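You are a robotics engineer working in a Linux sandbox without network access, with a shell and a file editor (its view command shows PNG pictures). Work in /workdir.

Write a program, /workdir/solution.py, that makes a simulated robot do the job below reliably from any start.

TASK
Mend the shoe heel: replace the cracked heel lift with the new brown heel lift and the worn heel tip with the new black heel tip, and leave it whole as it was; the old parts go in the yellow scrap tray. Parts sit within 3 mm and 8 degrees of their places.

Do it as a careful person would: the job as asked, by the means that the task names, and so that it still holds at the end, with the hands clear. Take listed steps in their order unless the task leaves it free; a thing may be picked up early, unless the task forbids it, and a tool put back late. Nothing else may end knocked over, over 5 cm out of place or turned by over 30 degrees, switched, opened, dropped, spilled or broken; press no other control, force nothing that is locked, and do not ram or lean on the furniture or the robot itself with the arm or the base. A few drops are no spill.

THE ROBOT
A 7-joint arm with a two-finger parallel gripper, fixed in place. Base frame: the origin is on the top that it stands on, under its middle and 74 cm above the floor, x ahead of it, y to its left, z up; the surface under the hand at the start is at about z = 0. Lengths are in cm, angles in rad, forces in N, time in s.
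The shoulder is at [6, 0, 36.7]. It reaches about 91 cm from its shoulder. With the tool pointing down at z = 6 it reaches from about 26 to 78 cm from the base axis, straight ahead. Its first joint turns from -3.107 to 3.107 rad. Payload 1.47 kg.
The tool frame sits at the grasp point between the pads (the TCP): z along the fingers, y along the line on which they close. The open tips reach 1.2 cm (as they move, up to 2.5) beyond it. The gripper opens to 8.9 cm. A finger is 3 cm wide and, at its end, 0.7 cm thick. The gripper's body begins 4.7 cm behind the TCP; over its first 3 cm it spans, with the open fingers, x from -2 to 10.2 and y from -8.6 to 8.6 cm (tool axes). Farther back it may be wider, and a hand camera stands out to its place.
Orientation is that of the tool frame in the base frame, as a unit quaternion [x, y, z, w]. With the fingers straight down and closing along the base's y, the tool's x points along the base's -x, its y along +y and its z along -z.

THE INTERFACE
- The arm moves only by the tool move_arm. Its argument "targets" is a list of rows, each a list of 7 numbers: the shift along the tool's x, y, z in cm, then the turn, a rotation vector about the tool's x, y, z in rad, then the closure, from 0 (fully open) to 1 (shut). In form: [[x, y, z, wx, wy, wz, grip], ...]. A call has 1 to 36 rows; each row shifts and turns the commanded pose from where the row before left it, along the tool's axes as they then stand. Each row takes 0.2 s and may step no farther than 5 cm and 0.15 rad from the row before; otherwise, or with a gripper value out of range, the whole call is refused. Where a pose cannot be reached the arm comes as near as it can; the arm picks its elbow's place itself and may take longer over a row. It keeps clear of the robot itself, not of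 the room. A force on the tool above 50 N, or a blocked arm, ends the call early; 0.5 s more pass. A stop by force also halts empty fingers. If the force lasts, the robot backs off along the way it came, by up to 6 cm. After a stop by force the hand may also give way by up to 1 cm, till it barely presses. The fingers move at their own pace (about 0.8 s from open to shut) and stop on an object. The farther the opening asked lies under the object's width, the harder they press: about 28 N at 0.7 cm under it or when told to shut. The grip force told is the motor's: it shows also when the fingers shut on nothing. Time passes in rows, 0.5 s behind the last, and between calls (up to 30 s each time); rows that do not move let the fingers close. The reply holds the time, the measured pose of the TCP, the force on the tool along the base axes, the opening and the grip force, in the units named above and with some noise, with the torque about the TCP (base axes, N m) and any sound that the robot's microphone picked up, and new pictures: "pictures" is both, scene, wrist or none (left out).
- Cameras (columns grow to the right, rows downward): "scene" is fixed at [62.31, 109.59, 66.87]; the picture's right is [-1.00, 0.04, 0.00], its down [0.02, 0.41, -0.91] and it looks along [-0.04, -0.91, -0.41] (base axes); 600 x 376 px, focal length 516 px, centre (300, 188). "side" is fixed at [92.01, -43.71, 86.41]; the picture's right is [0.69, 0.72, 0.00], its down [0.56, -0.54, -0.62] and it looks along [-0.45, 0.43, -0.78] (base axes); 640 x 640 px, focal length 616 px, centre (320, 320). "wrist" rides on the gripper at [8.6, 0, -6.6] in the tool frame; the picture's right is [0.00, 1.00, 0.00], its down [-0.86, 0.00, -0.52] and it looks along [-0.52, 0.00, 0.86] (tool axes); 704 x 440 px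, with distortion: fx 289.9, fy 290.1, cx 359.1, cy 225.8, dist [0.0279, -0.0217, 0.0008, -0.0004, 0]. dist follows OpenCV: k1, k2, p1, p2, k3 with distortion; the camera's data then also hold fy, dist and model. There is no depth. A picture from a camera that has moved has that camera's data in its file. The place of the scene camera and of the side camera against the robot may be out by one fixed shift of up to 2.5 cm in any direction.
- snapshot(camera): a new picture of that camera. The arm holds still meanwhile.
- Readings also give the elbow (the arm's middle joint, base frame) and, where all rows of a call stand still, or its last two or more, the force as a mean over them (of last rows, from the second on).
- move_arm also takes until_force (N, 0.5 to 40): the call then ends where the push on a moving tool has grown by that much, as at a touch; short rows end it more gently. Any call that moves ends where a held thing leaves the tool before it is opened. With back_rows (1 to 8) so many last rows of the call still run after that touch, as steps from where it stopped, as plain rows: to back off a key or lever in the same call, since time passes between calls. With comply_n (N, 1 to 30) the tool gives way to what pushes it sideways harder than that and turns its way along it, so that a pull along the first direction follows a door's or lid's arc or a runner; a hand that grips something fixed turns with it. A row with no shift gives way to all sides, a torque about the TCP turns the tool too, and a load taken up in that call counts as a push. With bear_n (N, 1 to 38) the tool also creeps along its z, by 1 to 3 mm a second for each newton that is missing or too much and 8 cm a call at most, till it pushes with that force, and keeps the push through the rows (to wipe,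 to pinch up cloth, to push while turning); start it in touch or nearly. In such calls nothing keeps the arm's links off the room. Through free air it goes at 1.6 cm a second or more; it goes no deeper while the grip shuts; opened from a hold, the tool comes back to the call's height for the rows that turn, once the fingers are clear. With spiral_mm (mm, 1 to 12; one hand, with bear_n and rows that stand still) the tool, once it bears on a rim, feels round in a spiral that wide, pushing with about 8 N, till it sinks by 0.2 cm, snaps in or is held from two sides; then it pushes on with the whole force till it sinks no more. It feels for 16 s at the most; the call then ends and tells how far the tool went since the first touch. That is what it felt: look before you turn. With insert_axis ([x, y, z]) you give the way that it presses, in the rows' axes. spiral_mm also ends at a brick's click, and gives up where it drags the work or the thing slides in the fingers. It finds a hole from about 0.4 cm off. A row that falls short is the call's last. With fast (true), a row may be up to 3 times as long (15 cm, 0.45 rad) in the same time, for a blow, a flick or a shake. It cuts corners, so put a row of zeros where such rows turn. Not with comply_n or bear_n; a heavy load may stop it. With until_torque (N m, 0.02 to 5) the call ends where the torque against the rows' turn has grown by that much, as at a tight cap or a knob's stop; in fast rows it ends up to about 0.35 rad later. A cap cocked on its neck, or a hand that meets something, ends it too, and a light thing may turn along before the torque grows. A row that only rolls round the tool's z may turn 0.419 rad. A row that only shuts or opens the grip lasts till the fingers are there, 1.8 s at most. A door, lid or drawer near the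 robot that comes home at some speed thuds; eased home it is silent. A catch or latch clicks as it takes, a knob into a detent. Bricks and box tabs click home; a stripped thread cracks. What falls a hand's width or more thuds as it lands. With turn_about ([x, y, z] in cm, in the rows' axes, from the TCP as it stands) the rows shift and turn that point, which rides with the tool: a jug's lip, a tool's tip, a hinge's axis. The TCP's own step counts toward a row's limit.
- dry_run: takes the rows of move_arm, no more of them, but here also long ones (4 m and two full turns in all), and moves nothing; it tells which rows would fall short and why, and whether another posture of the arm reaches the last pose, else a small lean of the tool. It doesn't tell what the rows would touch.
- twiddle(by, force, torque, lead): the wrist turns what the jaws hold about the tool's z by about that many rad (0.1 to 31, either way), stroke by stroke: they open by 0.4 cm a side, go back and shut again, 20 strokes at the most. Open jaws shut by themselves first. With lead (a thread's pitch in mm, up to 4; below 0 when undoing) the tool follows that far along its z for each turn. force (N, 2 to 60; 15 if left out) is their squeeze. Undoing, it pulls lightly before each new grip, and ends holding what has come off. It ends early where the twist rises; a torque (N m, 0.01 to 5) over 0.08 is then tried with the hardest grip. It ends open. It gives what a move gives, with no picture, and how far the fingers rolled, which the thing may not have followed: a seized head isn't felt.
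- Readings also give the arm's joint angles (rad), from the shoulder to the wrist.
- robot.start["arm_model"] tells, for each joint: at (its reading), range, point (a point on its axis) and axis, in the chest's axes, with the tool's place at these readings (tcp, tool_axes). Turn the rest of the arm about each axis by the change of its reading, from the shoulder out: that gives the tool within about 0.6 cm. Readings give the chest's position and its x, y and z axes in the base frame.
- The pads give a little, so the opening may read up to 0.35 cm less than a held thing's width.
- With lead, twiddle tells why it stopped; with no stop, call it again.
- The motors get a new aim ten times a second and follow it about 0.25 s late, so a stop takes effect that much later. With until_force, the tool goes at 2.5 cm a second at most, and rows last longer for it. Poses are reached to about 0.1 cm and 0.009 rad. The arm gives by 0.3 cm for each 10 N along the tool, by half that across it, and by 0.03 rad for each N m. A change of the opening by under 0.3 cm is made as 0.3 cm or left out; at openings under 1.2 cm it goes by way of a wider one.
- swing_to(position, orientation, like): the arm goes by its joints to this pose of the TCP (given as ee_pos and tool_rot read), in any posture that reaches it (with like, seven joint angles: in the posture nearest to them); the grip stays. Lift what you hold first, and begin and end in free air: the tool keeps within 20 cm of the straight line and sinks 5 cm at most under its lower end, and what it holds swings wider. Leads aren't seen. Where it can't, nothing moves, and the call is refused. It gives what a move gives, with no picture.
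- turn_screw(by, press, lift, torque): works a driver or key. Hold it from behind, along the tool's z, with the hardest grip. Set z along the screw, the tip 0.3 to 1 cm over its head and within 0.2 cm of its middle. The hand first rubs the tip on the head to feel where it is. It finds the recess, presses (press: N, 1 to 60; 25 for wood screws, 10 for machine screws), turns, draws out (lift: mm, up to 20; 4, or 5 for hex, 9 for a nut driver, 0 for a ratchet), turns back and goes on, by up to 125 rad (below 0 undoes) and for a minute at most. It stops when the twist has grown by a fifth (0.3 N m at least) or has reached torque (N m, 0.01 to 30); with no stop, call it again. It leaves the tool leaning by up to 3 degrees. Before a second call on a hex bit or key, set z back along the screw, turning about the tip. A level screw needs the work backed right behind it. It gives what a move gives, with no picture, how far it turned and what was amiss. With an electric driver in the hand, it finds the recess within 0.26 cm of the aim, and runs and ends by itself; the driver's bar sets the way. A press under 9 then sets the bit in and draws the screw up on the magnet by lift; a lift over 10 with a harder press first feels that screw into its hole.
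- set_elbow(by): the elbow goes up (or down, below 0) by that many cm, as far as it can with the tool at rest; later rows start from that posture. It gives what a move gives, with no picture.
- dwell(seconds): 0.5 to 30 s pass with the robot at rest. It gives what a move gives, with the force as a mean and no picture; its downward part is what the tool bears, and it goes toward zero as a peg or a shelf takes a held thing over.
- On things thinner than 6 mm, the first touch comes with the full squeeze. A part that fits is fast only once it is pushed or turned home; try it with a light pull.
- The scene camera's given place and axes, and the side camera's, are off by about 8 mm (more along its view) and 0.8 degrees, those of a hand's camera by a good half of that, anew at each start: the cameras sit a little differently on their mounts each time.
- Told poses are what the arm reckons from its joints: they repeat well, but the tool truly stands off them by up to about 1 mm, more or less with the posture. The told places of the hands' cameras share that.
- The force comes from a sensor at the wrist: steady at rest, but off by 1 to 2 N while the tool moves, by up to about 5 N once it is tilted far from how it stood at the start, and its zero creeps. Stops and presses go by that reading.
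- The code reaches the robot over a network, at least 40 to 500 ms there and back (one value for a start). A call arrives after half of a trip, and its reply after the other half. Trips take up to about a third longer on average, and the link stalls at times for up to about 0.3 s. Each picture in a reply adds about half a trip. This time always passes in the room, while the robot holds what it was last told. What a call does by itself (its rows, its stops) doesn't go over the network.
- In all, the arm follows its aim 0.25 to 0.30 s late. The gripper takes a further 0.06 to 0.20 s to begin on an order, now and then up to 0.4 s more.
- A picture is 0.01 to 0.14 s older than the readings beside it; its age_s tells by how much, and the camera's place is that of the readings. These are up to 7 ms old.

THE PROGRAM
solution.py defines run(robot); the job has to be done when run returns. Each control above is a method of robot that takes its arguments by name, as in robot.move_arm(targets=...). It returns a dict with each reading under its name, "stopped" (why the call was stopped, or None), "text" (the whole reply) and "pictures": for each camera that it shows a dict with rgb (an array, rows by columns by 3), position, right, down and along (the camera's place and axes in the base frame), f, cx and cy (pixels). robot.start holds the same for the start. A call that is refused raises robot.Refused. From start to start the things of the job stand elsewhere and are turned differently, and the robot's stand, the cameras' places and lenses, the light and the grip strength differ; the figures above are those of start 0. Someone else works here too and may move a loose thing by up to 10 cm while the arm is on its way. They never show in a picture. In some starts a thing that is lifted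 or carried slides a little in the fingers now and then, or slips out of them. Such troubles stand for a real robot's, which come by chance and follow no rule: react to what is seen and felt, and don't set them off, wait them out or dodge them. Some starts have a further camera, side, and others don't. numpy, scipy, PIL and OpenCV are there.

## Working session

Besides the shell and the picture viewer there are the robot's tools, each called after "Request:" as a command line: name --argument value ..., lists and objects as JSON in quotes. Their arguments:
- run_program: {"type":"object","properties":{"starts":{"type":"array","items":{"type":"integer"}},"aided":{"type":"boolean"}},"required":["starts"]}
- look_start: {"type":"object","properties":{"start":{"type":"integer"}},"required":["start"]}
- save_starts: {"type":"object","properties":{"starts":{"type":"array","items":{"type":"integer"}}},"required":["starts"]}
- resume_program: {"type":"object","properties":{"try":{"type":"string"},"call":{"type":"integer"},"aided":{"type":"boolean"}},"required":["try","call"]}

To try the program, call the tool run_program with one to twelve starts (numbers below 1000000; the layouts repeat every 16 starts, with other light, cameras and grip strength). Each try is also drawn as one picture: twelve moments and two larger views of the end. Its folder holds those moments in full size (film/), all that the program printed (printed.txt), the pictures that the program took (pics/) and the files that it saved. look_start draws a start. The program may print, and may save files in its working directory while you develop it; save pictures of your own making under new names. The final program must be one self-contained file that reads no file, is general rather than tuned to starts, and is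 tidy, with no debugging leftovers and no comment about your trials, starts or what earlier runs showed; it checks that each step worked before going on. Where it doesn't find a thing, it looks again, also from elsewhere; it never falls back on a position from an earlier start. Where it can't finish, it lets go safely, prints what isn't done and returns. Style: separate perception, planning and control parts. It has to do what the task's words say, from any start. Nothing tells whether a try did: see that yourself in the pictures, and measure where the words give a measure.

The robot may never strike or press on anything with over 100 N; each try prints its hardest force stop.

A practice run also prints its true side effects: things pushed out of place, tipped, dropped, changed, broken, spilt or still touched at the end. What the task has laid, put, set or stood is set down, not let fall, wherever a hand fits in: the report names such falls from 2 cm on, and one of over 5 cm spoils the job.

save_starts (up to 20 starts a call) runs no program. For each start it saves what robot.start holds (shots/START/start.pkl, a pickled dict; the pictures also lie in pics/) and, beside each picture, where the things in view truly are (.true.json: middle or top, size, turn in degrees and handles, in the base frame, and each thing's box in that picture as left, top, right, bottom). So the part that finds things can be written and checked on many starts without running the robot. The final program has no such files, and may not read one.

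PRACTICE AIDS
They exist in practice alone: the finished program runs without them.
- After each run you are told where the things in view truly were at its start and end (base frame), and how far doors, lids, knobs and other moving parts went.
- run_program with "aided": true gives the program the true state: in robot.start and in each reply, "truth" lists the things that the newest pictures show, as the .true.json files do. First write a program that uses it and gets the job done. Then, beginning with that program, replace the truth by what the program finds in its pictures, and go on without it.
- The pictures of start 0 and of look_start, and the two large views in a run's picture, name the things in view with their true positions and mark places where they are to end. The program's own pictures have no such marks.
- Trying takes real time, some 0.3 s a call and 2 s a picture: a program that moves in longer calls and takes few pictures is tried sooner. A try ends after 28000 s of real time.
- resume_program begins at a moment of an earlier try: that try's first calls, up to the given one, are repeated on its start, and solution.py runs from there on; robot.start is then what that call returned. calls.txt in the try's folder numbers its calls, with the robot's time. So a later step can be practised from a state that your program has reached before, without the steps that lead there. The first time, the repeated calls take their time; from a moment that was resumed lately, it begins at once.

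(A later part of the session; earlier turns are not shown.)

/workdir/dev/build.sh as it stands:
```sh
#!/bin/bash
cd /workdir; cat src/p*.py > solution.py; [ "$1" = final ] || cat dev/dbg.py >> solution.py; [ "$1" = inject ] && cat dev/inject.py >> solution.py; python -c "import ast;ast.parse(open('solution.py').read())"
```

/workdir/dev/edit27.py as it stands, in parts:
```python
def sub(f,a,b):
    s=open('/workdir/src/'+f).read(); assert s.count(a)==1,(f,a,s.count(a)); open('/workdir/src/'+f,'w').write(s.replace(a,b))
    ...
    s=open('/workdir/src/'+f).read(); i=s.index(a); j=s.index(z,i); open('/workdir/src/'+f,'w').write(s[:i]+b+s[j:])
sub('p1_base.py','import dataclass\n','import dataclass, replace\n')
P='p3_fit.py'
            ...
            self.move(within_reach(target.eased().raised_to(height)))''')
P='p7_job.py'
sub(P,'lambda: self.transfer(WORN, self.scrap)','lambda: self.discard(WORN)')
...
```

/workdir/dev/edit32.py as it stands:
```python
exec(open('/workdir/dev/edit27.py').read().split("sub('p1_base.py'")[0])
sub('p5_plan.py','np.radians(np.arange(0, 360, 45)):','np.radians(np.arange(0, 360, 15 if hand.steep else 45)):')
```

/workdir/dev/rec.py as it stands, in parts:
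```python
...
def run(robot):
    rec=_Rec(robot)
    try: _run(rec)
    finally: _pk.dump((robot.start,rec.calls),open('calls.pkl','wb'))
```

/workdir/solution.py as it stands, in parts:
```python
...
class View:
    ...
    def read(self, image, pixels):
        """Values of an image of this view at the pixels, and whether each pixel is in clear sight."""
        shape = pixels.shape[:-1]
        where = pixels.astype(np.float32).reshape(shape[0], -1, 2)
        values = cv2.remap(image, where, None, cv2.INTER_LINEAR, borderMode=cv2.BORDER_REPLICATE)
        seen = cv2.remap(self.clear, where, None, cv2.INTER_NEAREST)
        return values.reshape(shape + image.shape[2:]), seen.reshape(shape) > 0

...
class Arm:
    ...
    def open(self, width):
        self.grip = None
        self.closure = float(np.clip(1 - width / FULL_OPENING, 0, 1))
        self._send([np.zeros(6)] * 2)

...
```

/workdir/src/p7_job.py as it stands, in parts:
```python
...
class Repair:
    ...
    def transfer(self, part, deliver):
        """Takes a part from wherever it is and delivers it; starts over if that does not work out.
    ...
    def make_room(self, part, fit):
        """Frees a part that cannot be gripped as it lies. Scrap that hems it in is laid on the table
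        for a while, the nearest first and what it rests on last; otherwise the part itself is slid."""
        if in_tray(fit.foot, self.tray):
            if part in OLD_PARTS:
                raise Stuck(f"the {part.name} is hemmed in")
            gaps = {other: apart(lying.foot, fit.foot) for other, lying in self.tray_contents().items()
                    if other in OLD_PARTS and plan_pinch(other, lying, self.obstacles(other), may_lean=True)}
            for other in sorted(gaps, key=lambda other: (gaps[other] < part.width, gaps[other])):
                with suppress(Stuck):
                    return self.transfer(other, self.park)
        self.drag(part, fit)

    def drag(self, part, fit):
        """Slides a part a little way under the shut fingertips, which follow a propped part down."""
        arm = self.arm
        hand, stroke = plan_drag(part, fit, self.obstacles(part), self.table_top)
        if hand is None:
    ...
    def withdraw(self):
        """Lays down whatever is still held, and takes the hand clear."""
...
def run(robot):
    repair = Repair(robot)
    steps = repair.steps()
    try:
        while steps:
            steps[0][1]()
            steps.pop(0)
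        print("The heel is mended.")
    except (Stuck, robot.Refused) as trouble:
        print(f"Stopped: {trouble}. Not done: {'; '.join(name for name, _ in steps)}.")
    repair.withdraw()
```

```bash
cd /workdir && cat > dev/edit33.py <<'E'
exec(open('/workdir/dev/edit27.py').read().split("sub('p1_base.py'")[0])
sub('p7_job.py','''                with suppress(Stuck):
                    return self.transfer(other, self.park)
''','''                try:
                    self.transfer(other, self.park)
                    return
                except Stuck:
                    if self.arm.grip:
                        raise
''')
sub('p7_job.py','''    repair.withdraw()''','''    finally:
        repair.withdraw()''')
E
python dev/edit33.py && dev/build.sh final && python - <<'E'
import ast,re,collections
s=open('/workdir/solution.py').read(); t=ast.parse(s)
names=set()
for n in ast.walk(t):
    if isinstance(n,(ast.FunctionDef,ast.ClassDef)): names.add(n.name)
    if isinstance(n,ast.alias): names.add((n.asname or n.name).split('.')[0])
    if isinstance(n,ast.Name) and isinstance(n.ctx,ast.Store): names.add(n.id)
    if isinstance(n,ast.Attribute) and isinstance(n.ctx,ast.Store): names.add(n.attr)
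    if isinstance(n,ast.arg): names.add(n.arg)
print([n for n in names if len(re.findall(r'\b'+n+r'\b',s))<2])
for f in ast.walk(t):
    if isinstance(f,ast.FunctionDef):
        st={n.id for n in ast.walk(f) if isinstance(n,ast.Name) and isinstance(n.ctx,ast.Store)}|{a.arg for a in f.args.args}
        ld={n.id for n in ast.walk(f) if isinstance(n,ast.Name) and isinstance(n.ctx,ast.Load)}
        if st-ld-{'_','self'}: print(f.name,st-ld-{'_','self'})
print(max(map(len,s.splitlines())),len(s.splitlines()), re.findall(r'open\(.*\)|pickle|truth',s)[:3])
E
cp solution.py dev/final033.py; rm -rf dev/src033; cp -r src dev/src033
```

```text
[]
120 1678 ['open(self, width)', 'open(0.0)', 'open(FULL_OPENING)']
```

Request:
run_program --starts '[500,501,502,503,504,505,506,507,508,509,510,511]'

```text
start 500: the program ran to its end; ended at 415 s after 202 calls; force stops 0; side effects: none; picture: runs/031_start500/film.png
truly, at the start (base frame, cm): beige heel lift middle [67.8, -1.3, 10.1], turned 135.0 degrees; brown heel lift middle [61.6, 13.3, 0.5], turned 98.0 degrees; cream heel lift middle [67.8, -1.3, 11.9], turned 135.0 degrees; black heel tip middle [52.3, 23.2, 0.5], turned 94.0 degrees; cracked heel lift middle [67.8, -1.3, 11.0], turned 135.0 degrees; worn heel tip middle [67.8, -1.4, 12.8], turned 135.0 degrees; heel scrap top [51.0, 1.0, 0.4], turned 119.0 degrees; leaflet middle [42.4, -24.5, 13.3], turned 127.0 degrees; yellow scrap tray middle [51.0, 1.0, 1.3], turned 119.0 degrees
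truly, at the end (base frame, cm): beige heel lift middle [67.8, -1.4, 10.1], turned 135.0 degrees; brown heel lift middle [67.8, -1.4, 11.0], turned 135.0 degrees; cream heel lift middle [67.9, -1.3, 11.9], turned 135.0 degrees; black heel tip middle [67.8, -1.4, 12.8], turned 135.0 degrees; cracked heel lift middle [48.3, -0.9, 0.9], turned -135.0 degrees; worn heel tip middle [54.5, 2.7, 0.9], turned -15.0 degrees; heel scrap top [51.0, 1.0, 0.4], turned 119.0 degrees; yellow scrap tray middle [51.0, 1.0, 1.3], turned 119.0 degrees; leaflet middle [42.4, -24.5, 13.3], turned 127.0 degrees
The heel is mended.

start 501: the program ran to its end; ended at 462 s after 208 calls; force stops 0; side effects: none; picture: runs/031_start501/film.png
truly, at the start (base frame, cm): beige heel lift middle [64.3, -4.9, 10.1], turned 135.0 degrees; brown heel lift middle [59.8, 10.3, 0.5], turned -12.0 degrees; cream heel lift middle [64.3, -4.9, 11.9], turned 135.0 degrees; black heel tip middle [68.6, 1.9, 0.5], turned 6.0 degrees; cracked heel lift middle [64.3, -4.9, 11.0], turned 135.0 degrees; worn heel tip middle [64.3, -4.9, 12.8], turned 135.0 degrees; heel scrap top [50.6, -2.4, 0.4], turned 139.0 degrees; leaflet middle [38.9, -32.2, 13.3], turned 118.0 degrees; yellow scrap tray middle [50.6, -2.4, 1.3], turned 139.0 degrees
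truly, at the end (base frame, cm): beige heel lift middle [64.3, -4.9, 10.1], turned 135.0 degrees; brown heel lift middle [64.3, -4.9, 11.0], turned 135.0 degrees; cream heel lift middle [64.3, -4.8, 11.9], turned 135.0 degrees; black heel tip middle [64.3, -4.9, 12.8], turned 136.0 degrees; cracked heel lift middle [48.9, -5.1, 0.9], turned 35.0 degrees; worn heel tip middle [53.6, 0.4, 0.9], turned 19.0 degrees; heel scrap top [50.6, -2.4, 0.4], turned 139.0 degrees; yellow scrap tray middle [50.6, -2.4, 1.3], turned 139.0 degrees; leaflet middle [38.9, -32.2, 13.3], turned 118.0 degrees
The heel is mended.

start 502: the program ran to its end; ended at 432 s after 209 calls; force stops 0; side effects: none; picture: runs/031_start502/film.png
truly, at the start (base frame, cm): beige heel lift middle [57.2, -12.0, 10.1], turned 135.0 degrees; brown heel lift middle [61.0, -3.0, 0.5], turned 153.0 degrees; cream heel lift middle [57.2, -12.0, 11.9], turned 135.0 degrees; black heel tip middle [51.1, 7.1, 0.5], turned -13.0 degrees; cracked heel lift middle [57.2, -12.0, 11.0], turned 135.0 degrees; worn heel tip middle [57.2, -12.0, 12.8], turned 135.0 degrees; heel scrap top [39.7, -6.0, 0.4], turned 150.0 degrees; yellow scrap tray middle [39.7, -6.0, 1.3], turned 150.0 degrees
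truly, at the end (base frame, cm): beige heel lift middle [57.2, -12.0, 10.1], turned 134.0 degrees; brown heel lift middle [57.3, -12.0, 11.0], turned 135.0 degrees; cream heel lift middle [57.2, -12.0, 11.9], turned 135.0 degrees; black heel tip middle [57.2, -12.0, 12.8], turned 135.0 degrees; cracked heel lift middle [42.0, -2.9, 0.9], turned 30.0 degrees; worn heel tip middle [38.0, -9.5, 0.9], turned -75.0 degrees; heel scrap top [39.7, -6.0, 0.4], turned 150.0 degrees; yellow scrap tray middle [39.7, -6.0, 1.3], turned 150.0 degrees; leaflet middle [30.4, -41.4, 13.3], turned 119.0 degrees
The heel is mended.

start 503: the program ran to its end; ended at 508 s after 223 calls; force stops 0; side effects: none; picture: runs/031_start503/film.png
truly, at the start (base frame, cm): beige heel lift middle [46.6, -36.7, 10.1], turned 135.0 degrees; brown heel lift middle [56.8, -35.3, 0.5], turned -81.0 degrees; cream heel lift middle [46.6, -36.7, 11.9], turned 135.0 degrees; black heel tip middle [30.3, -20.4, 0.5], turned 107.0 degrees; cracked heel lift middle [46.6, -36.7, 11.0], turned 135.0 degrees; worn heel tip middle [46.6, -36.7, 12.8], turned 135.0 degrees; heel scrap top [35.1, -36.1, 0.4], turned 152.0 degrees; yellow scrap tray middle [35.1, -36.1, 1.3], turned 152.0 degrees
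truly, at the end (base frame, cm): beige heel lift middle [46.6, -36.7, 10.1], turned 135.0 degrees; brown heel lift middle [46.6, -36.7, 11.0], turned 135.0 degrees; cream heel lift middle [46.6, -36.8, 11.9], turned 135.0 degrees; black heel tip middle [46.6, -36.7, 12.8], turned 135.0 degrees; cracked heel lift middle [33.8, -39.4, 0.9], turned 48.0 degrees; worn heel tip middle [37.2, -33.0, 0.9], turned 18.0 degrees; heel scrap top [35.1, -36.2, 0.4], turned 152.0 degrees; yellow scrap tray middle [35.1, -36.2, 1.3], turned 152.0 degrees; leaflet middle [24.8, -64.7, 13.3], turned 120.0 degrees
The heel is mended.

start 504: the program ran to its end; ended at 463 s after 214 calls; force stops 0; side effects: none; picture: runs/031_start504/film.png
truly, at the start (base frame, cm): beige heel lift middle [42.0, -43.9, 10.1], turned 90.0 degrees; brown heel lift middle [48.7, -40.6, 0.5], turned -62.0 degrees; cream heel lift middle [42.0, -43.9, 11.9], turned 90.0 degrees; black heel tip middle [50.2, -29.1, 0.5], turned -48.0 degrees; cracked heel lift middle [42.0, -43.9, 11.0], turned 90.0 degrees; worn heel tip middle [42.0, -43.9, 12.8], turned 90.0 degrees; heel scrap top [29.1, -29.4, 0.4], turned 92.0 degrees; leaflet middle [0.5, -39.2, 13.3], turned 74.0 degrees; yellow scrap tray middle [29.1, -29.4, 1.3], turned 92.0 degrees
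truly, at the end (base frame, cm): beige heel lift middle [42.1, -43.9, 10.1], turned 90.0 degrees; brown heel lift middle [42.0, -43.9, 11.0], turned 89.0 degrees; cream heel lift middle [42.1, -43.9, 11.9], turned 90.0 degrees; black heel tip middle [42.0, -43.9, 12.8], turned 90.0 degrees; cracked heel lift middle [26.2, -29.8, 0.9], turned -12.0 degrees; worn heel tip middle [33.6, -29.6, 0.9], turned -27.0 degrees; heel scrap top [29.1, -29.4, 0.4], turned 92.0 degrees; yellow scrap tray middle [29.1, -29.4, 1.3], turned 92.0 degrees; leaflet middle [0.5, -39.2, 13.3], turned 74.0 degrees
The heel is mended.

start 505: the program ran to its end; ended at 431 s after 210 calls; force stops 0; side effects: none; picture: runs/031_start505/film.png
truly, at the start (base frame, cm): beige heel lift middle [57.2, -12.0, 10.1], turned 135.0 degrees; brown heel lift middle [57.1, -1.1, 0.5], turned 165.0 degrees; cream heel lift middle [57.2, -12.0, 11.9], turned 135.0 degrees; black heel tip middle [45.3, 10.8, 0.5], turned -1.0 degrees; cracked heel lift middle [57.2, -12.0, 11.0], turned 135.0 degrees; worn heel tip middle [57.2, -12.0, 12.8], turned 135.0 degrees; heel scrap top [41.2, -8.6, 0.4], turned 147.0 degrees; yellow scrap tray middle [41.2, -8.6, 1.3], turned 147.0 degrees
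truly, at the end (base frame, cm): beige heel lift middle [57.2, -12.0, 10.1], turned 135.0 degrees; brown heel lift middle [57.3, -11.9, 11.0], turned 135.0 degrees; cream heel lift middle [57.3, -12.0, 11.9], turned 135.0 degrees; black heel tip middle [57.2, -12.0, 12.8], turned 136.0 degrees; cracked heel lift middle [39.5, -11.7, 0.9], turned 42.0 degrees; worn heel tip middle [43.8, -5.7, 0.9], turned 12.0 degrees; heel scrap top [41.2, -8.7, 0.4], turned 147.0 degrees; yellow scrap tray middle [41.2, -8.7, 1.3], turned 147.0 degrees; leaflet middle [35.6, -38.2, 13.3], turned 141.0 degrees
The heel is mended.

start 506: the program ran to its end; ended at 416 s after 195 calls; force stops 0; side effects: none; picture: runs/031_start506/film.png
truly, at the start (base frame, cm): beige heel lift middle [53.7, -8.4, 10.1], turned 135.0 degrees; brown heel lift middle [53.4, 2.6, 0.5], turned 29.0 degrees; cream heel lift middle [53.7, -8.4, 11.9], turned 135.0 degrees; black heel tip middle [40.7, 13.0, 0.5], turned 1.0 degrees; cracked heel lift middle [53.7, -8.4, 11.0], turned 135.0 degrees; worn heel tip middle [53.7, -8.4, 12.8], turned 135.0 degrees; heel scrap top [37.1, -5.7, 0.4], turned 109.0 degrees
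truly, at the end (base frame, cm): beige heel lift middle [53.6, -8.5, 10.1], turned 135.0 degrees; brown heel lift middle [53.7, -8.4, 11.0], turned 135.0 degrees; cream heel lift middle [53.7, -8.5, 11.9], turned 136.0 degrees; black heel tip middle [53.7, -8.4, 12.8], turned 135.0 degrees; cracked heel lift middle [34.2, -6.9, 0.9], turned 19.0 degrees; worn heel tip middle [41.0, -4.6, 0.9], turned 19.0 degrees; heel scrap top [37.1, -5.7, 0.4], turned 109.0 degrees; yellow scrap tray middle [37.1, -5.7, 1.3], turned 109.0 degrees; leaflet middle [29.8, -36.4, 13.3], turned 150.0 degrees
The heel is mended.

start 507: the program ran to its end; ended at 598 s after 238 calls; force stops 0; side effects: none; picture: runs/031_start507/film.png
truly, at the start (base frame, cm): beige heel lift middle [67.8, -1.3, 10.1], turned 135.0 degrees; brown heel lift middle [66.5, 11.7, 0.5], turned 52.0 degrees; cream heel lift middle [67.8, -1.3, 11.9], turned 135.0 degrees; black heel tip middle [44.5, 17.0, 0.5], turned 27.0 degrees; cracked heel lift middle [67.8, -1.3, 11.0], turned 135.0 degrees; worn heel tip middle [67.8, -1.4, 12.8], turned 135.0 degrees; heel scrap top [47.6, 3.1, 0.4], turned 135.0 degrees; leaflet middle [55.1, -32.4, 13.3], turned 141.0 degrees
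truly, at the end (base frame, cm): beige heel lift middle [67.8, -1.4, 10.1], turned 135.0 degrees; brown heel lift middle [67.8, -1.3, 11.0], turned 135.0 degrees; cream heel lift middle [67.9, -1.3, 11.9], turned 135.0 degrees; black heel tip middle [67.8, -1.4, 12.8], turned 135.0 degrees; cracked heel lift middle [45.4, 0.4, 0.9], turned 30.0 degrees; worn heel tip middle [50.1, 5.6, 0.9], turned 30.0 degrees; heel scrap top [47.6, 3.1, 0.4], turned 135.0 degrees; yellow scrap tray middle [47.6, 3.1, 1.3], turned 135.0 degrees; leaflet middle [55.1, -32.4, 13.3], turned 141.0 degrees
The heel is mended.

start 508: the program ran to its end; ended at 416 s after 202 calls; force stops 0; side effects: none; picture: runs/031_start508/film.png
truly, at the start (base frame, cm): beige heel lift middle [71.3, -4.9, 10.1], turned 135.0 degrees; brown heel lift middle [59.5, 17.5, 0.5], turned -77.0 degrees; cream heel lift middle [71.4, -4.9, 11.9], turned 135.0 degrees; black heel tip middle [63.6, -18.9, 0.5], turned 114.0 degrees; cracked heel lift middle [71.3, -4.9, 11.0], turned 135.0 degrees; worn heel tip middle [71.4, -4.9, 12.8], turned 135.0 degrees; heel scrap top [53.7, 0.8, 0.4], turned 147.0 degrees; leaflet middle [36.4, -23.0, 13.3], turned 124.0 degrees; yellow scrap tray middle [53.7, 0.8, 1.3], turned 147.0 degrees
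truly, at the end (base frame, cm): beige heel lift middle [71.3, -4.9, 10.1], turned 135.0 degrees; brown heel lift middle [71.4, -4.9, 11.0], turned 135.0 degrees; cream heel lift middle [71.4, -4.8, 11.9], turned 135.0 degrees; black heel tip middle [71.4, -4.9, 12.8], turned 135.0 degrees; cracked heel lift middle [51.8, -2.2, 0.9], turned 42.0 degrees; worn heel tip middle [55.9, 3.8, 0.9], turned 27.0 degrees; heel scrap top [53.7, 0.8, 0.4], turned 147.0 degrees; yellow scrap tray middle [53.7, 0.8, 1.3], turned 147.0 degrees; leaflet middle [36.4, -23.0, 13.3], turned 124.0 degrees
The heel is mended.

start 509: the program ran to its end; ended at 474 s after 223 calls; force stops 0; side effects: none; picture: runs/031_start509/film.png
truly, at the start (base frame, cm): beige heel lift middle [64.3, -4.9, 10.1], turned 135.0 degrees; brown heel lift middle [40.7, 7.1, 0.5], turned 109.0 degrees; cream heel lift middle [64.3, -4.9, 11.9], turned 135.0 degrees; black heel tip middle [60.5, 4.4, 0.5], turned 115.0 degrees; cracked heel lift middle [64.3, -4.9, 11.0], turned 135.0 degrees; worn heel tip middle [64.3, -4.9, 12.8], turned 135.0 degrees; heel scrap top [49.4, -7.2, 0.4], turned 119.0 degrees; leaflet middle [40.7, -36.0, 13.3], turned 151.0 degrees
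truly, at the end (base frame, cm): beige heel lift middle [64.3, -4.9, 10.1], turned 134.0 degrees; brown heel lift middle [64.3, -4.8, 11.0], turned 134.0 degrees; cream heel lift middle [64.3, -4.9, 11.9], turned 135.0 degrees; black heel tip middle [64.3, -4.9, 12.8], turned 136.0 degrees; cracked heel lift middle [46.5, -8.9, 0.9], turned 14.0 degrees; worn heel tip middle [53.2, -5.3, 0.9], turned 14.0 degrees; heel scrap top [49.4, -7.2, 0.4], turned 119.0 degrees; yellow scrap tray middle [49.4, -7.2, 1.3], turned 119.0 degrees; leaflet middle [40.7, -36.0, 13.3], turned 151.0 degrees
The heel is mended.

start 510: the program ran to its end; ended at 488 s after 213 calls; force stops 0; side effects: none; picture: runs/031_start510/film.png
truly, at the start (base frame, cm): beige heel lift middle [67.8, -1.3, 10.1], turned 135.0 degrees; brown heel lift middle [77.8, 3.5, 0.5], turned -120.0 degrees; cream heel lift middle [67.8, -1.3, 11.9], turned 135.0 degrees; black heel tip middle [45.5, 19.7, 0.5], turned 69.0 degrees; cracked heel lift middle [67.8, -1.3, 11.0], turned 135.0 degrees; worn heel tip middle [67.8, -1.4, 12.8], turned 135.0 degrees; heel scrap top [56.5, -0.8, 0.4], turned 172.0 degrees; yellow scrap tray middle [56.5, -0.8, 1.3], turned 172.0 degrees; leaflet middle [41.3, -23.3, 13.3], turned 123.0 degrees
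truly, at the end (base frame, cm): beige heel lift middle [67.8, -1.3, 10.1], turned 135.0 degrees; brown heel lift middle [67.8, -1.4, 11.0], turned 135.0 degrees; cream heel lift middle [67.8, -1.3, 11.9], turned 135.0 degrees; black heel tip middle [67.8, -1.4, 12.8], turned 134.0 degrees; cracked heel lift middle [57.4, 2.6, 0.9], turned -84.0 degrees; worn heel tip middle [56.4, -4.8, 0.9], turned -54.0 degrees; heel scrap top [56.5, -0.8, 0.4], turned 172.0 degrees; yellow scrap tray middle [56.5, -0.8, 1.3], turned 172.0 degrees; leaflet middle [41.3, -23.3, 13.3], turned 123.0 degrees
The heel is mended.

start 511: the program ran to its end; ended at 455 s after 221 calls; force stops 0; side effects: none; picture: runs/031_start511/film.png
truly, at the start (base frame, cm): beige heel lift middle [58.9, 17.0, 10.1], turned 180.0 degrees; brown heel lift middle [71.8, 24.7, 0.5], turned 91.0 degrees; cream heel lift middle [58.9, 17.0, 11.9], turned 180.0 degrees; black heel tip middle [52.6, 25.1, 0.5], turned -6.0 degrees; cracked heel lift middle [58.9, 17.0, 11.0], turned 180.0 degrees; worn heel tip middle [58.9, 17.0, 12.8], turned 180.0 degrees; heel scrap top [42.8, 7.8, 0.4], turned 161.0 degrees; leaflet middle [67.7, -21.5, 13.3], turned -178.0 degrees; yellow scrap tray middle [42.8, 7.8, 1.3], turned 161.0 degrees
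truly, at the end (base frame, cm): beige heel lift middle [59.0, 17.0, 10.1], turned -180.0 degrees; brown heel lift middle [59.0, 16.9, 11.0], turned 180.0 degrees; cream heel lift middle [59.0, 17.0, 11.9], turned -180.0 degrees; black heel tip middle [58.9, 17.0, 12.8], turned 180.0 degrees; cracked heel lift middle [41.9, 4.5, 0.9], turned 57.0 degrees; worn heel tip middle [44.3, 11.3, 0.9], turned 42.0 degrees; heel scrap top [42.8, 7.8, 0.4], turned 161.0 degrees; yellow scrap tray middle [42.8, 7.8, 1.3], turned 161.0 degrees; leaflet middle [67.7, -21.5, 13.3], turned -178.0 degrees
The heel is mended.
```

Request:
run_program --starts '[512,513,514,515,20480,31761,42034,53315,64596,75877,87158,98439]'

```text
start 512: the program ran to its end; ended at 389 s after 188 calls; force stops 0; side effects: none; picture: runs/032_start512/film.png
truly, at the start (base frame, cm): beige heel lift middle [57.2, -4.9, 10.1], turned 135.0 degrees; brown heel lift middle [57.0, 5.2, 0.5], turned -22.0 degrees; cream heel lift middle [57.2, -4.9, 11.9], turned 135.0 degrees; black heel tip middle [40.9, 20.0, 0.5], turned -127.0 degrees; cracked heel lift middle [57.2, -4.9, 11.0], turned 135.0 degrees; worn heel tip middle [57.2, -4.9, 12.8], turned 135.0 degrees; heel scrap top [41.5, -3.0, 0.4], turned 135.0 degrees; yellow scrap tray middle [41.5, -3.0, 1.3], turned 135.0 degrees
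truly, at the end (base frame, cm): beige heel lift middle [57.2, -4.9, 10.1], turned 135.0 degrees; brown heel lift middle [57.2, -5.0, 11.0], turned 135.0 degrees; cream heel lift middle [57.2, -5.0, 11.9], turned 135.0 degrees; black heel tip middle [57.2, -4.9, 12.8], turned 135.0 degrees; cracked heel lift middle [39.1, -5.9, 0.9], turned 29.0 degrees; worn heel tip middle [44.4, -1.0, 0.9], turned 14.0 degrees; heel scrap top [41.5, -3.0, 0.4], turned 135.0 degrees; yellow scrap tray middle [41.5, -3.0, 1.3], turned 135.0 degrees; leaflet middle [31.4, -36.1, 13.3], turned 122.0 degrees
The heel is mended.

start 513: the program ran to its end; ended at 448 s after 198 calls; force stops 0; side effects: none; picture: runs/032_start513/film.png
truly, at the start (base frame, cm): beige heel lift middle [64.3, -12.0, 10.1], turned 135.0 degrees; brown heel lift middle [54.4, -4.0, 0.5], turned -142.0 degrees; cream heel lift middle [64.3, -12.0, 11.9], turned 135.0 degrees; black heel tip middle [44.0, -3.2, 0.5], turned 158.0 degrees; cracked heel lift middle [64.3, -12.0, 11.0], turned 135.0 degrees; worn heel tip middle [64.3, -12.0, 12.8], turned 135.0 degrees; heel scrap top [51.5, -24.6, 0.4], turned 108.0 degrees; yellow scrap tray middle [51.5, -24.6, 1.3], turned 108.0 degrees; leaflet middle [29.8, -36.9, 13.3], turned 138.0 degrees
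truly, at the end (base frame, cm): beige heel lift middle [64.3, -11.9, 10.1], turned 135.0 degrees; brown heel lift middle [64.3, -11.9, 11.0], turned 135.0 degrees; cream heel lift middle [64.3, -12.0, 11.9], turned 135.0 degrees; black heel tip middle [64.3, -12.0, 12.8], turned 135.0 degrees; cracked heel lift middle [48.4, -25.6, 0.9], turned 34.0 degrees; worn heel tip middle [55.1, -23.0, 0.9], turned 50.0 degrees; heel scrap top [51.5, -24.6, 0.4], turned 108.0 degrees; yellow scrap tray middle [51.5, -24.6, 1.3], turned 108.0 degrees; leaflet middle [29.8, -36.9, 13.3], turned 138.0 degrees
The heel is mended.

start 514: the program ran to its end; ended at 450 s after 208 calls; force stops 0; side effects: none; picture: runs/032_start514/film.png
truly, at the start (base frame, cm): beige heel lift middle [67.8, -1.3, 10.1], turned 135.0 degrees; brown heel lift middle [64.7, -15.0, 0.5], turned -101.0 degrees; cream heel lift middle [67.8, -1.3, 11.9], turned 135.0 degrees; black heel tip middle [56.0, 20.8, 0.5], turned -16.0 degrees; cracked heel lift middle [67.8, -1.3, 11.0], turned 135.0 degrees; worn heel tip middle [67.8, -1.4, 12.8], turned 135.0 degrees; heel scrap top [58.7, 1.7, 0.4], turned 134.0 degrees; yellow scrap tray middle [58.7, 1.7, 1.3], turned 134.0 degrees
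truly, at the end (base frame, cm): beige heel lift middle [67.9, -1.3, 10.1], turned 135.0 degrees; brown heel lift middle [67.8, -1.3, 11.0], turned 132.0 degrees; cream heel lift middle [67.8, -1.3, 11.9], turned 135.0 degrees; black heel tip middle [67.8, -1.4, 12.8], turned 136.0 degrees; cracked heel lift middle [61.7, 4.3, 0.9], turned -47.0 degrees; worn heel tip middle [56.7, -0.5, 0.9], turned 28.0 degrees; heel scrap top [58.8, 1.8, 0.4], turned 134.0 degrees; yellow scrap tray middle [58.8, 1.8, 1.3], turned 134.0 degrees; leaflet middle [53.3, -33.4, 13.3], turned 137.0 degrees
The heel is mended.

start 515: the program ran to its end; ended at 467 s after 209 calls; force stops 0; side effects: none; picture: runs/032_start515/film.png
truly, at the start (base frame, cm): beige heel lift middle [64.3, -4.9, 10.1], turned 135.0 degrees; brown heel lift middle [58.3, -11.6, 0.5], turned 93.0 degrees; cream heel lift middle [64.3, -4.9, 11.9], turned 135.0 degrees; black heel tip middle [57.7, 12.2, 0.5], turned 74.0 degrees; cracked heel lift middle [64.3, -4.9, 11.0], turned 135.0 degrees; worn heel tip middle [64.3, -4.9, 12.8], turned 135.0 degrees; heel scrap top [48.7, -0.2, 0.4], turned 126.0 degrees; yellow scrap tray middle [48.7, -0.2, 1.3], turned 126.0 degrees
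truly, at the end (base frame, cm): beige heel lift middle [64.3, -4.9, 10.1], turned 135.0 degrees; brown heel lift middle [64.3, -4.9, 11.0], turned 135.0 degrees; cream heel lift middle [64.3, -4.9, 11.9], turned 135.0 degrees; black heel tip middle [64.3, -4.9, 12.8], turned 135.0 degrees; cracked heel lift middle [46.1, -2.5, 0.9], turned 21.0 degrees; worn heel tip middle [52.0, 1.8, 0.9], turned -9.0 degrees; heel scrap top [48.7, -0.2, 0.4], turned 126.0 degrees; yellow scrap tray middle [48.7, -0.2, 1.3], turned 126.0 degrees; leaflet middle [46.5, -38.5, 13.3], turned 144.0 degrees
The heel is mended.

start 20480: the program ran to its end; ended at 387 s after 184 calls; force stops 0; side effects: none; picture: runs/032_start20480/film.png
truly, at the start (base frame, cm): beige heel lift middle [57.2, -4.9, 10.1], turned 135.0 degrees; brown heel lift middle [57.0, 5.2, 0.5], turned -22.0 degrees; cream heel lift middle [57.2, -4.9, 11.9], turned 135.0 degrees; black heel tip middle [40.9, 20.0, 0.5], turned -127.0 degrees; cracked heel lift middle [57.2, -4.9, 11.0], turned 135.0 degrees; worn heel tip middle [57.2, -4.9, 12.8], turned 135.0 degrees; heel scrap top [41.5, -3.0, 0.4], turned 135.0 degrees; leaflet middle [31.4, -36.1, 13.3], turned 122.0 degrees
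truly, at the end (base frame, cm): beige heel lift middle [57.3, -4.9, 10.1], turned 135.0 degrees; brown heel lift middle [57.2, -4.9, 11.0], turned 135.0 degrees; cream heel lift middle [57.2, -4.9, 11.9], turned 135.0 degrees; black heel tip middle [57.2, -4.9, 12.8], turned 136.0 degrees; cracked heel lift middle [39.0, -5.6, 0.9], turned 30.0 degrees; worn heel tip middle [44.2, -0.7, 0.9], turned 15.0 degrees; heel scrap top [41.5, -3.0, 0.4], turned 135.0 degrees; yellow scrap tray middle [41.5, -3.0, 1.3], turned 135.0 degrees; leaflet middle [31.4, -36.1, 13.3], turned 122.0 degrees
The heel is mended.

start 31761: the program ran to its end; ended at 390 s after 188 calls; force stops 0; side effects: none; picture: runs/032_start31761/film.png
truly, at the start (base frame, cm): beige heel lift middle [64.3, -12.0, 10.1], turned 135.0 degrees; brown heel lift middle [54.4, -4.0, 0.5], turned -142.0 degrees; cream heel lift middle [64.3, -12.0, 11.9], turned 135.0 degrees; black heel tip middle [44.0, -3.2, 0.5], turned 158.0 degrees; cracked heel lift middle [64.3, -12.0, 11.0], turned 135.0 degrees; worn heel tip middle [64.3, -12.0, 12.8], turned 135.0 degrees; heel scrap top [51.5, -24.6, 0.4], turned 108.0 degrees
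truly, at the end (base frame, cm): beige heel lift middle [64.3, -12.0, 10.1], turned 135.0 degrees; brown heel lift middle [64.3, -12.0, 11.0], turned 135.0 degrees; cream heel lift middle [64.3, -11.9, 11.9], turned 135.0 degrees; black heel tip middle [64.3, -12.0, 12.8], turned 136.0 degrees; cracked heel lift middle [49.2, -25.0, 0.9], turned 33.0 degrees; worn heel tip middle [55.4, -23.1, 0.9], turned 48.0 degrees; heel scrap top [51.5, -24.6, 0.4], turned 108.0 degrees; yellow scrap tray middle [51.5, -24.6, 1.3], turned 108.0 degrees; leaflet middle [29.8, -36.9, 13.3], turned 138.0 degrees
The heel is mended.

start 42034: the program ran to its end; ended at 487 s after 211 calls; force stops 0; side effects: none; picture: runs/032_start42034/film.png
truly, at the start (base frame, cm): beige heel lift middle [67.8, -1.3, 10.1], turned 135.0 degrees; brown heel lift middle [64.7, -15.0, 0.5], turned -101.0 degrees; cream heel lift middle [67.8, -1.3, 11.9], turned 135.0 degrees; black heel tip middle [56.0, 20.8, 0.5], turned -16.0 degrees; cracked heel lift middle [67.8, -1.3, 11.0], turned 135.0 degrees; worn heel tip middle [67.8, -1.4, 12.8], turned 135.0 degrees; heel scrap top [58.7, 1.7, 0.4], turned 134.0 degrees; yellow scrap tray middle [58.7, 1.7, 1.3], turned 134.0 degrees
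truly, at the end (base frame, cm): beige heel lift middle [67.9, -1.3, 10.1], turned 135.0 degrees; brown heel lift middle [67.9, -1.3, 11.0], turned 135.0 degrees; cream heel lift middle [67.9, -1.3, 11.9], turned 135.0 degrees; black heel tip middle [67.8, -1.4, 12.8], turned 135.0 degrees; cracked heel lift middle [61.6, 4.0, 0.9], turned -46.0 degrees; worn heel tip middle [56.4, -0.9, 0.9], turned 29.0 degrees; heel scrap top [58.7, 1.7, 0.4], turned 134.0 degrees; yellow scrap tray middle [58.7, 1.7, 1.3], turned 134.0 degrees; leaflet middle [53.3, -33.4, 13.3], turned 137.0 degrees
The heel is mended.

start 53315: the program ran to its end; ended at 483 s after 219 calls; force stops 0; side effects: none; picture: runs/032_start53315/film.png
truly, at the start (base frame, cm): beige heel lift middle [64.3, -4.9, 10.1], turned 135.0 degrees; brown heel lift middle [58.3, -11.6, 0.5], turned 93.0 degrees; cream heel lift middle [64.3, -4.9, 11.9], turned 135.0 degrees; black heel tip middle [57.7, 12.2, 0.5], turned 74.0 degrees; cracked heel lift middle [64.3, -4.9, 11.0], turned 135.0 degrees; worn heel tip middle [64.3, -4.9, 12.8], turned 135.0 degrees; heel scrap top [48.7, -0.2, 0.4], turned 126.0 degrees; yellow scrap tray middle [48.7, -0.2, 1.3], turned 126.0 degrees
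truly, at the end (base frame, cm): beige heel lift middle [64.2, -4.9, 10.1], turned 134.0 degrees; brown heel lift middle [64.2, -4.8, 11.0], turned 134.0 degrees; cream heel lift middle [64.3, -4.8, 11.9], turned 135.0 degrees; black heel tip middle [64.3, -4.9, 12.8], turned 135.0 degrees; cracked heel lift middle [45.9, -2.5, 0.9], turned 21.0 degrees; worn heel tip middle [51.8, 2.0, 0.9], turned -9.0 degrees; heel scrap top [48.7, -0.2, 0.4], turned 126.0 degrees; yellow scrap tray middle [48.7, -0.2, 1.3], turned 126.0 degrees; leaflet middle [46.5, -38.5, 13.3], turned 144.0 degrees
The heel is mended.

start 64596: the program ran to its end; ended at 388 s after 188 calls; force stops 0; side effects: none; picture: runs/032_start64596/film.png
truly, at the start (base frame, cm): beige heel lift middle [67.8, -1.3, 10.1], turned 135.0 degrees; brown heel lift middle [61.6, 13.3, 0.5], turned 98.0 degrees; cream heel lift middle [67.8, -1.3, 11.9], turned 135.0 degrees; black heel tip middle [52.3, 23.2, 0.5], turned 94.0 degrees; cracked heel lift middle [67.8, -1.3, 11.0], turned 135.0 degrees; worn heel tip middle [67.8, -1.4, 12.8], turned 135.0 degrees; heel scrap top [51.0, 1.0, 0.4], turned 119.0 degrees; leaflet middle [42.4, -24.5, 13.3], turned 127.0 degrees
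truly, at the end (base frame, cm): beige heel lift middle [67.8, -1.4, 10.1], turned 135.0 degrees; brown heel lift middle [67.9, -1.3, 11.0], turned 135.0 degrees; cream heel lift middle [67.9, -1.4, 11.9], turned 135.0 degrees; black heel tip middle [67.8, -1.4, 12.8], turned 136.0 degrees; cracked heel lift middle [48.1, -0.6, 0.9], turned -135.0 degrees; worn heel tip middle [54.2, 2.9, 0.9], turned -15.0 degrees; heel scrap top [51.0, 1.0, 0.4], turned 119.0 degrees; yellow scrap tray middle [51.0, 1.0, 1.3], turned 119.0 degrees; leaflet middle [42.4, -24.5, 13.3], turned 127.0 degrees
The heel is mended.

start 75877: the program ran to its end; ended at 437 s after 206 calls; force stops 0; side effects: none; picture: runs/032_start75877/film.png
truly, at the start (base frame, cm): beige heel lift middle [64.3, -4.9, 10.1], turned 135.0 degrees; brown heel lift middle [59.8, 10.3, 0.5], turned -12.0 degrees; cream heel lift middle [64.3, -4.9, 11.9], turned 135.0 degrees; black heel tip middle [68.6, 1.9, 0.5], turned 6.0 degrees; cracked heel lift middle [64.3, -4.9, 11.0], turned 135.0 degrees; worn heel tip middle [64.3, -4.9, 12.8], turned 135.0 degrees; heel scrap top [50.6, -2.4, 0.4], turned 139.0 degrees; leaflet middle [38.9, -32.2, 13.3], turned 118.0 degrees
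truly, at the end (base frame, cm): beige heel lift middle [64.3, -4.9, 10.1], turned 135.0 degrees; brown heel lift middle [64.4, -4.9, 11.0], turned 135.0 degrees; cream heel lift middle [64.3, -4.9, 11.9], turned 135.0 degrees; black heel tip middle [64.3, -4.9, 12.8], turned 135.0 degrees; cracked heel lift middle [49.0, -5.1, 0.9], turned 35.0 degrees; worn heel tip middle [53.9, 0.4, 0.9], turned 20.0 degrees; heel scrap top [50.6, -2.4, 0.4], turned 139.0 degrees; yellow scrap tray middle [50.6, -2.4, 1.3], turned 139.0 degrees; leaflet middle [38.9, -32.2, 13.3], turned 118.0 degrees
The heel is mended.

start 87158: the program ran to its end; ended at 460 s after 210 calls; force stops 0; side effects: none; picture: runs/032_start87158/film.png
truly, at the start (base frame, cm): beige heel lift middle [57.2, -12.0, 10.1], turned 135.0 degrees; brown heel lift middle [61.0, -3.0, 0.5], turned 153.0 degrees; cream heel lift middle [57.2, -12.0, 11.9], turned 135.0 degrees; black heel tip middle [51.1, 7.1, 0.5], turned -13.0 degrees; cracked heel lift middle [57.2, -12.0, 11.0], turned 135.0 degrees; worn heel tip middle [57.2, -12.0, 12.8], turned 135.0 degrees; heel scrap top [39.7, -6.0, 0.4], turned 150.0 degrees; leaflet middle [30.4, -41.4, 13.3], turned 119.0 degrees; yellow scrap tray middle [39.7, -6.0, 1.3], turned 150.0 degrees
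truly, at the end (base frame, cm): beige heel lift middle [57.2, -12.0, 10.1], turned 135.0 degrees; brown heel lift middle [57.3, -12.0, 11.0], turned 135.0 degrees; cream heel lift middle [57.3, -12.0, 11.9], turned 135.0 degrees; black heel tip middle [57.2, -12.0, 12.8], turned 134.0 degrees; cracked heel lift middle [41.9, -3.2, 0.9], turned -105.0 degrees; worn heel tip middle [38.3, -9.3, 0.9], turned -75.0 degrees; heel scrap top [39.7, -6.0, 0.4], turned 150.0 degrees; yellow scrap tray middle [39.7, -6.0, 1.3], turned 150.0 degrees; leaflet middle [30.4, -41.4, 13.3], turned 119.0 degrees
The heel is mended.

start 98439: the program ran to its end; ended at 519 s after 241 calls; force stops 0; side effects: none; picture: runs/032_start98439/film.png
truly, at the start (base frame, cm): beige heel lift middle [46.6, -36.7, 10.1], turned 135.0 degrees; brown heel lift middle [56.8, -35.3, 0.5], turned -81.0 degrees; cream heel lift middle [46.6, -36.7, 11.9], turned 135.0 degrees; black heel tip middle [30.3, -20.4, 0.5], turned 107.0 degrees; cracked heel lift middle [46.6, -36.7, 11.0], turned 135.0 degrees; worn heel tip middle [46.6, -36.7, 12.8], turned 135.0 degrees; heel scrap top [35.1, -36.1, 0.4], turned 152.0 degrees
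truly, at the end (base frame, cm): beige heel lift middle [46.6, -36.8, 10.1], turned 135.0 degrees; brown heel lift middle [46.6, -36.7, 11.0], turned 135.0 degrees; cream heel lift middle [46.6, -36.6, 11.9], turned 135.0 degrees; black heel tip middle [46.6, -36.7, 12.8], turned 135.0 degrees; cracked heel lift middle [34.1, -39.0, 0.9], turned 47.0 degrees; worn heel tip middle [37.3, -33.0, 0.9], turned 17.0 degrees; heel scrap top [35.1, -36.2, 0.4], turned 152.0 degrees; yellow scrap tray middle [35.1, -36.2, 1.3], turned 152.0 degrees; leaflet middle [24.8, -64.7, 13.3], turned 120.0 degrees
The heel is mended.
```

```bash
cd /workdir && cmp solution.py dev/final033.py && cmp solution.py runs/032_start98439/solution.py && echo "solution.py is the tested clean build"; cat runs/03[12]_start*/printed.txt | sort | uniq -c; grep -n -i "pickle\|truth\|debug\|start [0-9]\|trial " solution.py | head
```

```text
solution.py is the tested clean build
     24 The heel is mended.
498:        fit, trial = unpack(values)
502:    starts, trial = sightings or [settle(views, part, guess, leeway, holes)] * len(views), mount
509:        fit, trial = unpack(values)
```

View /workdir/runs/032_start98439/film.png

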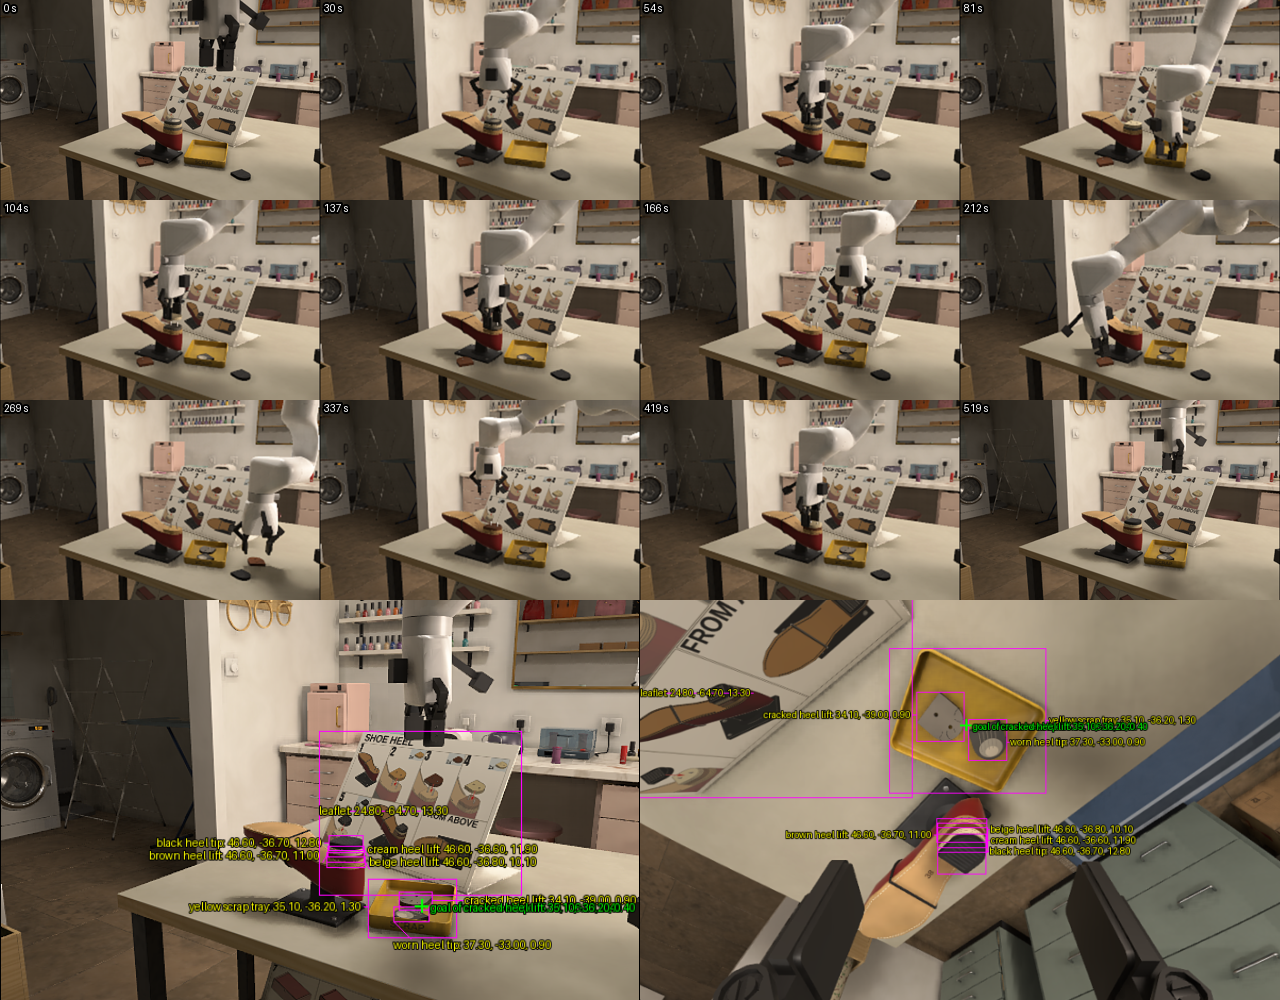

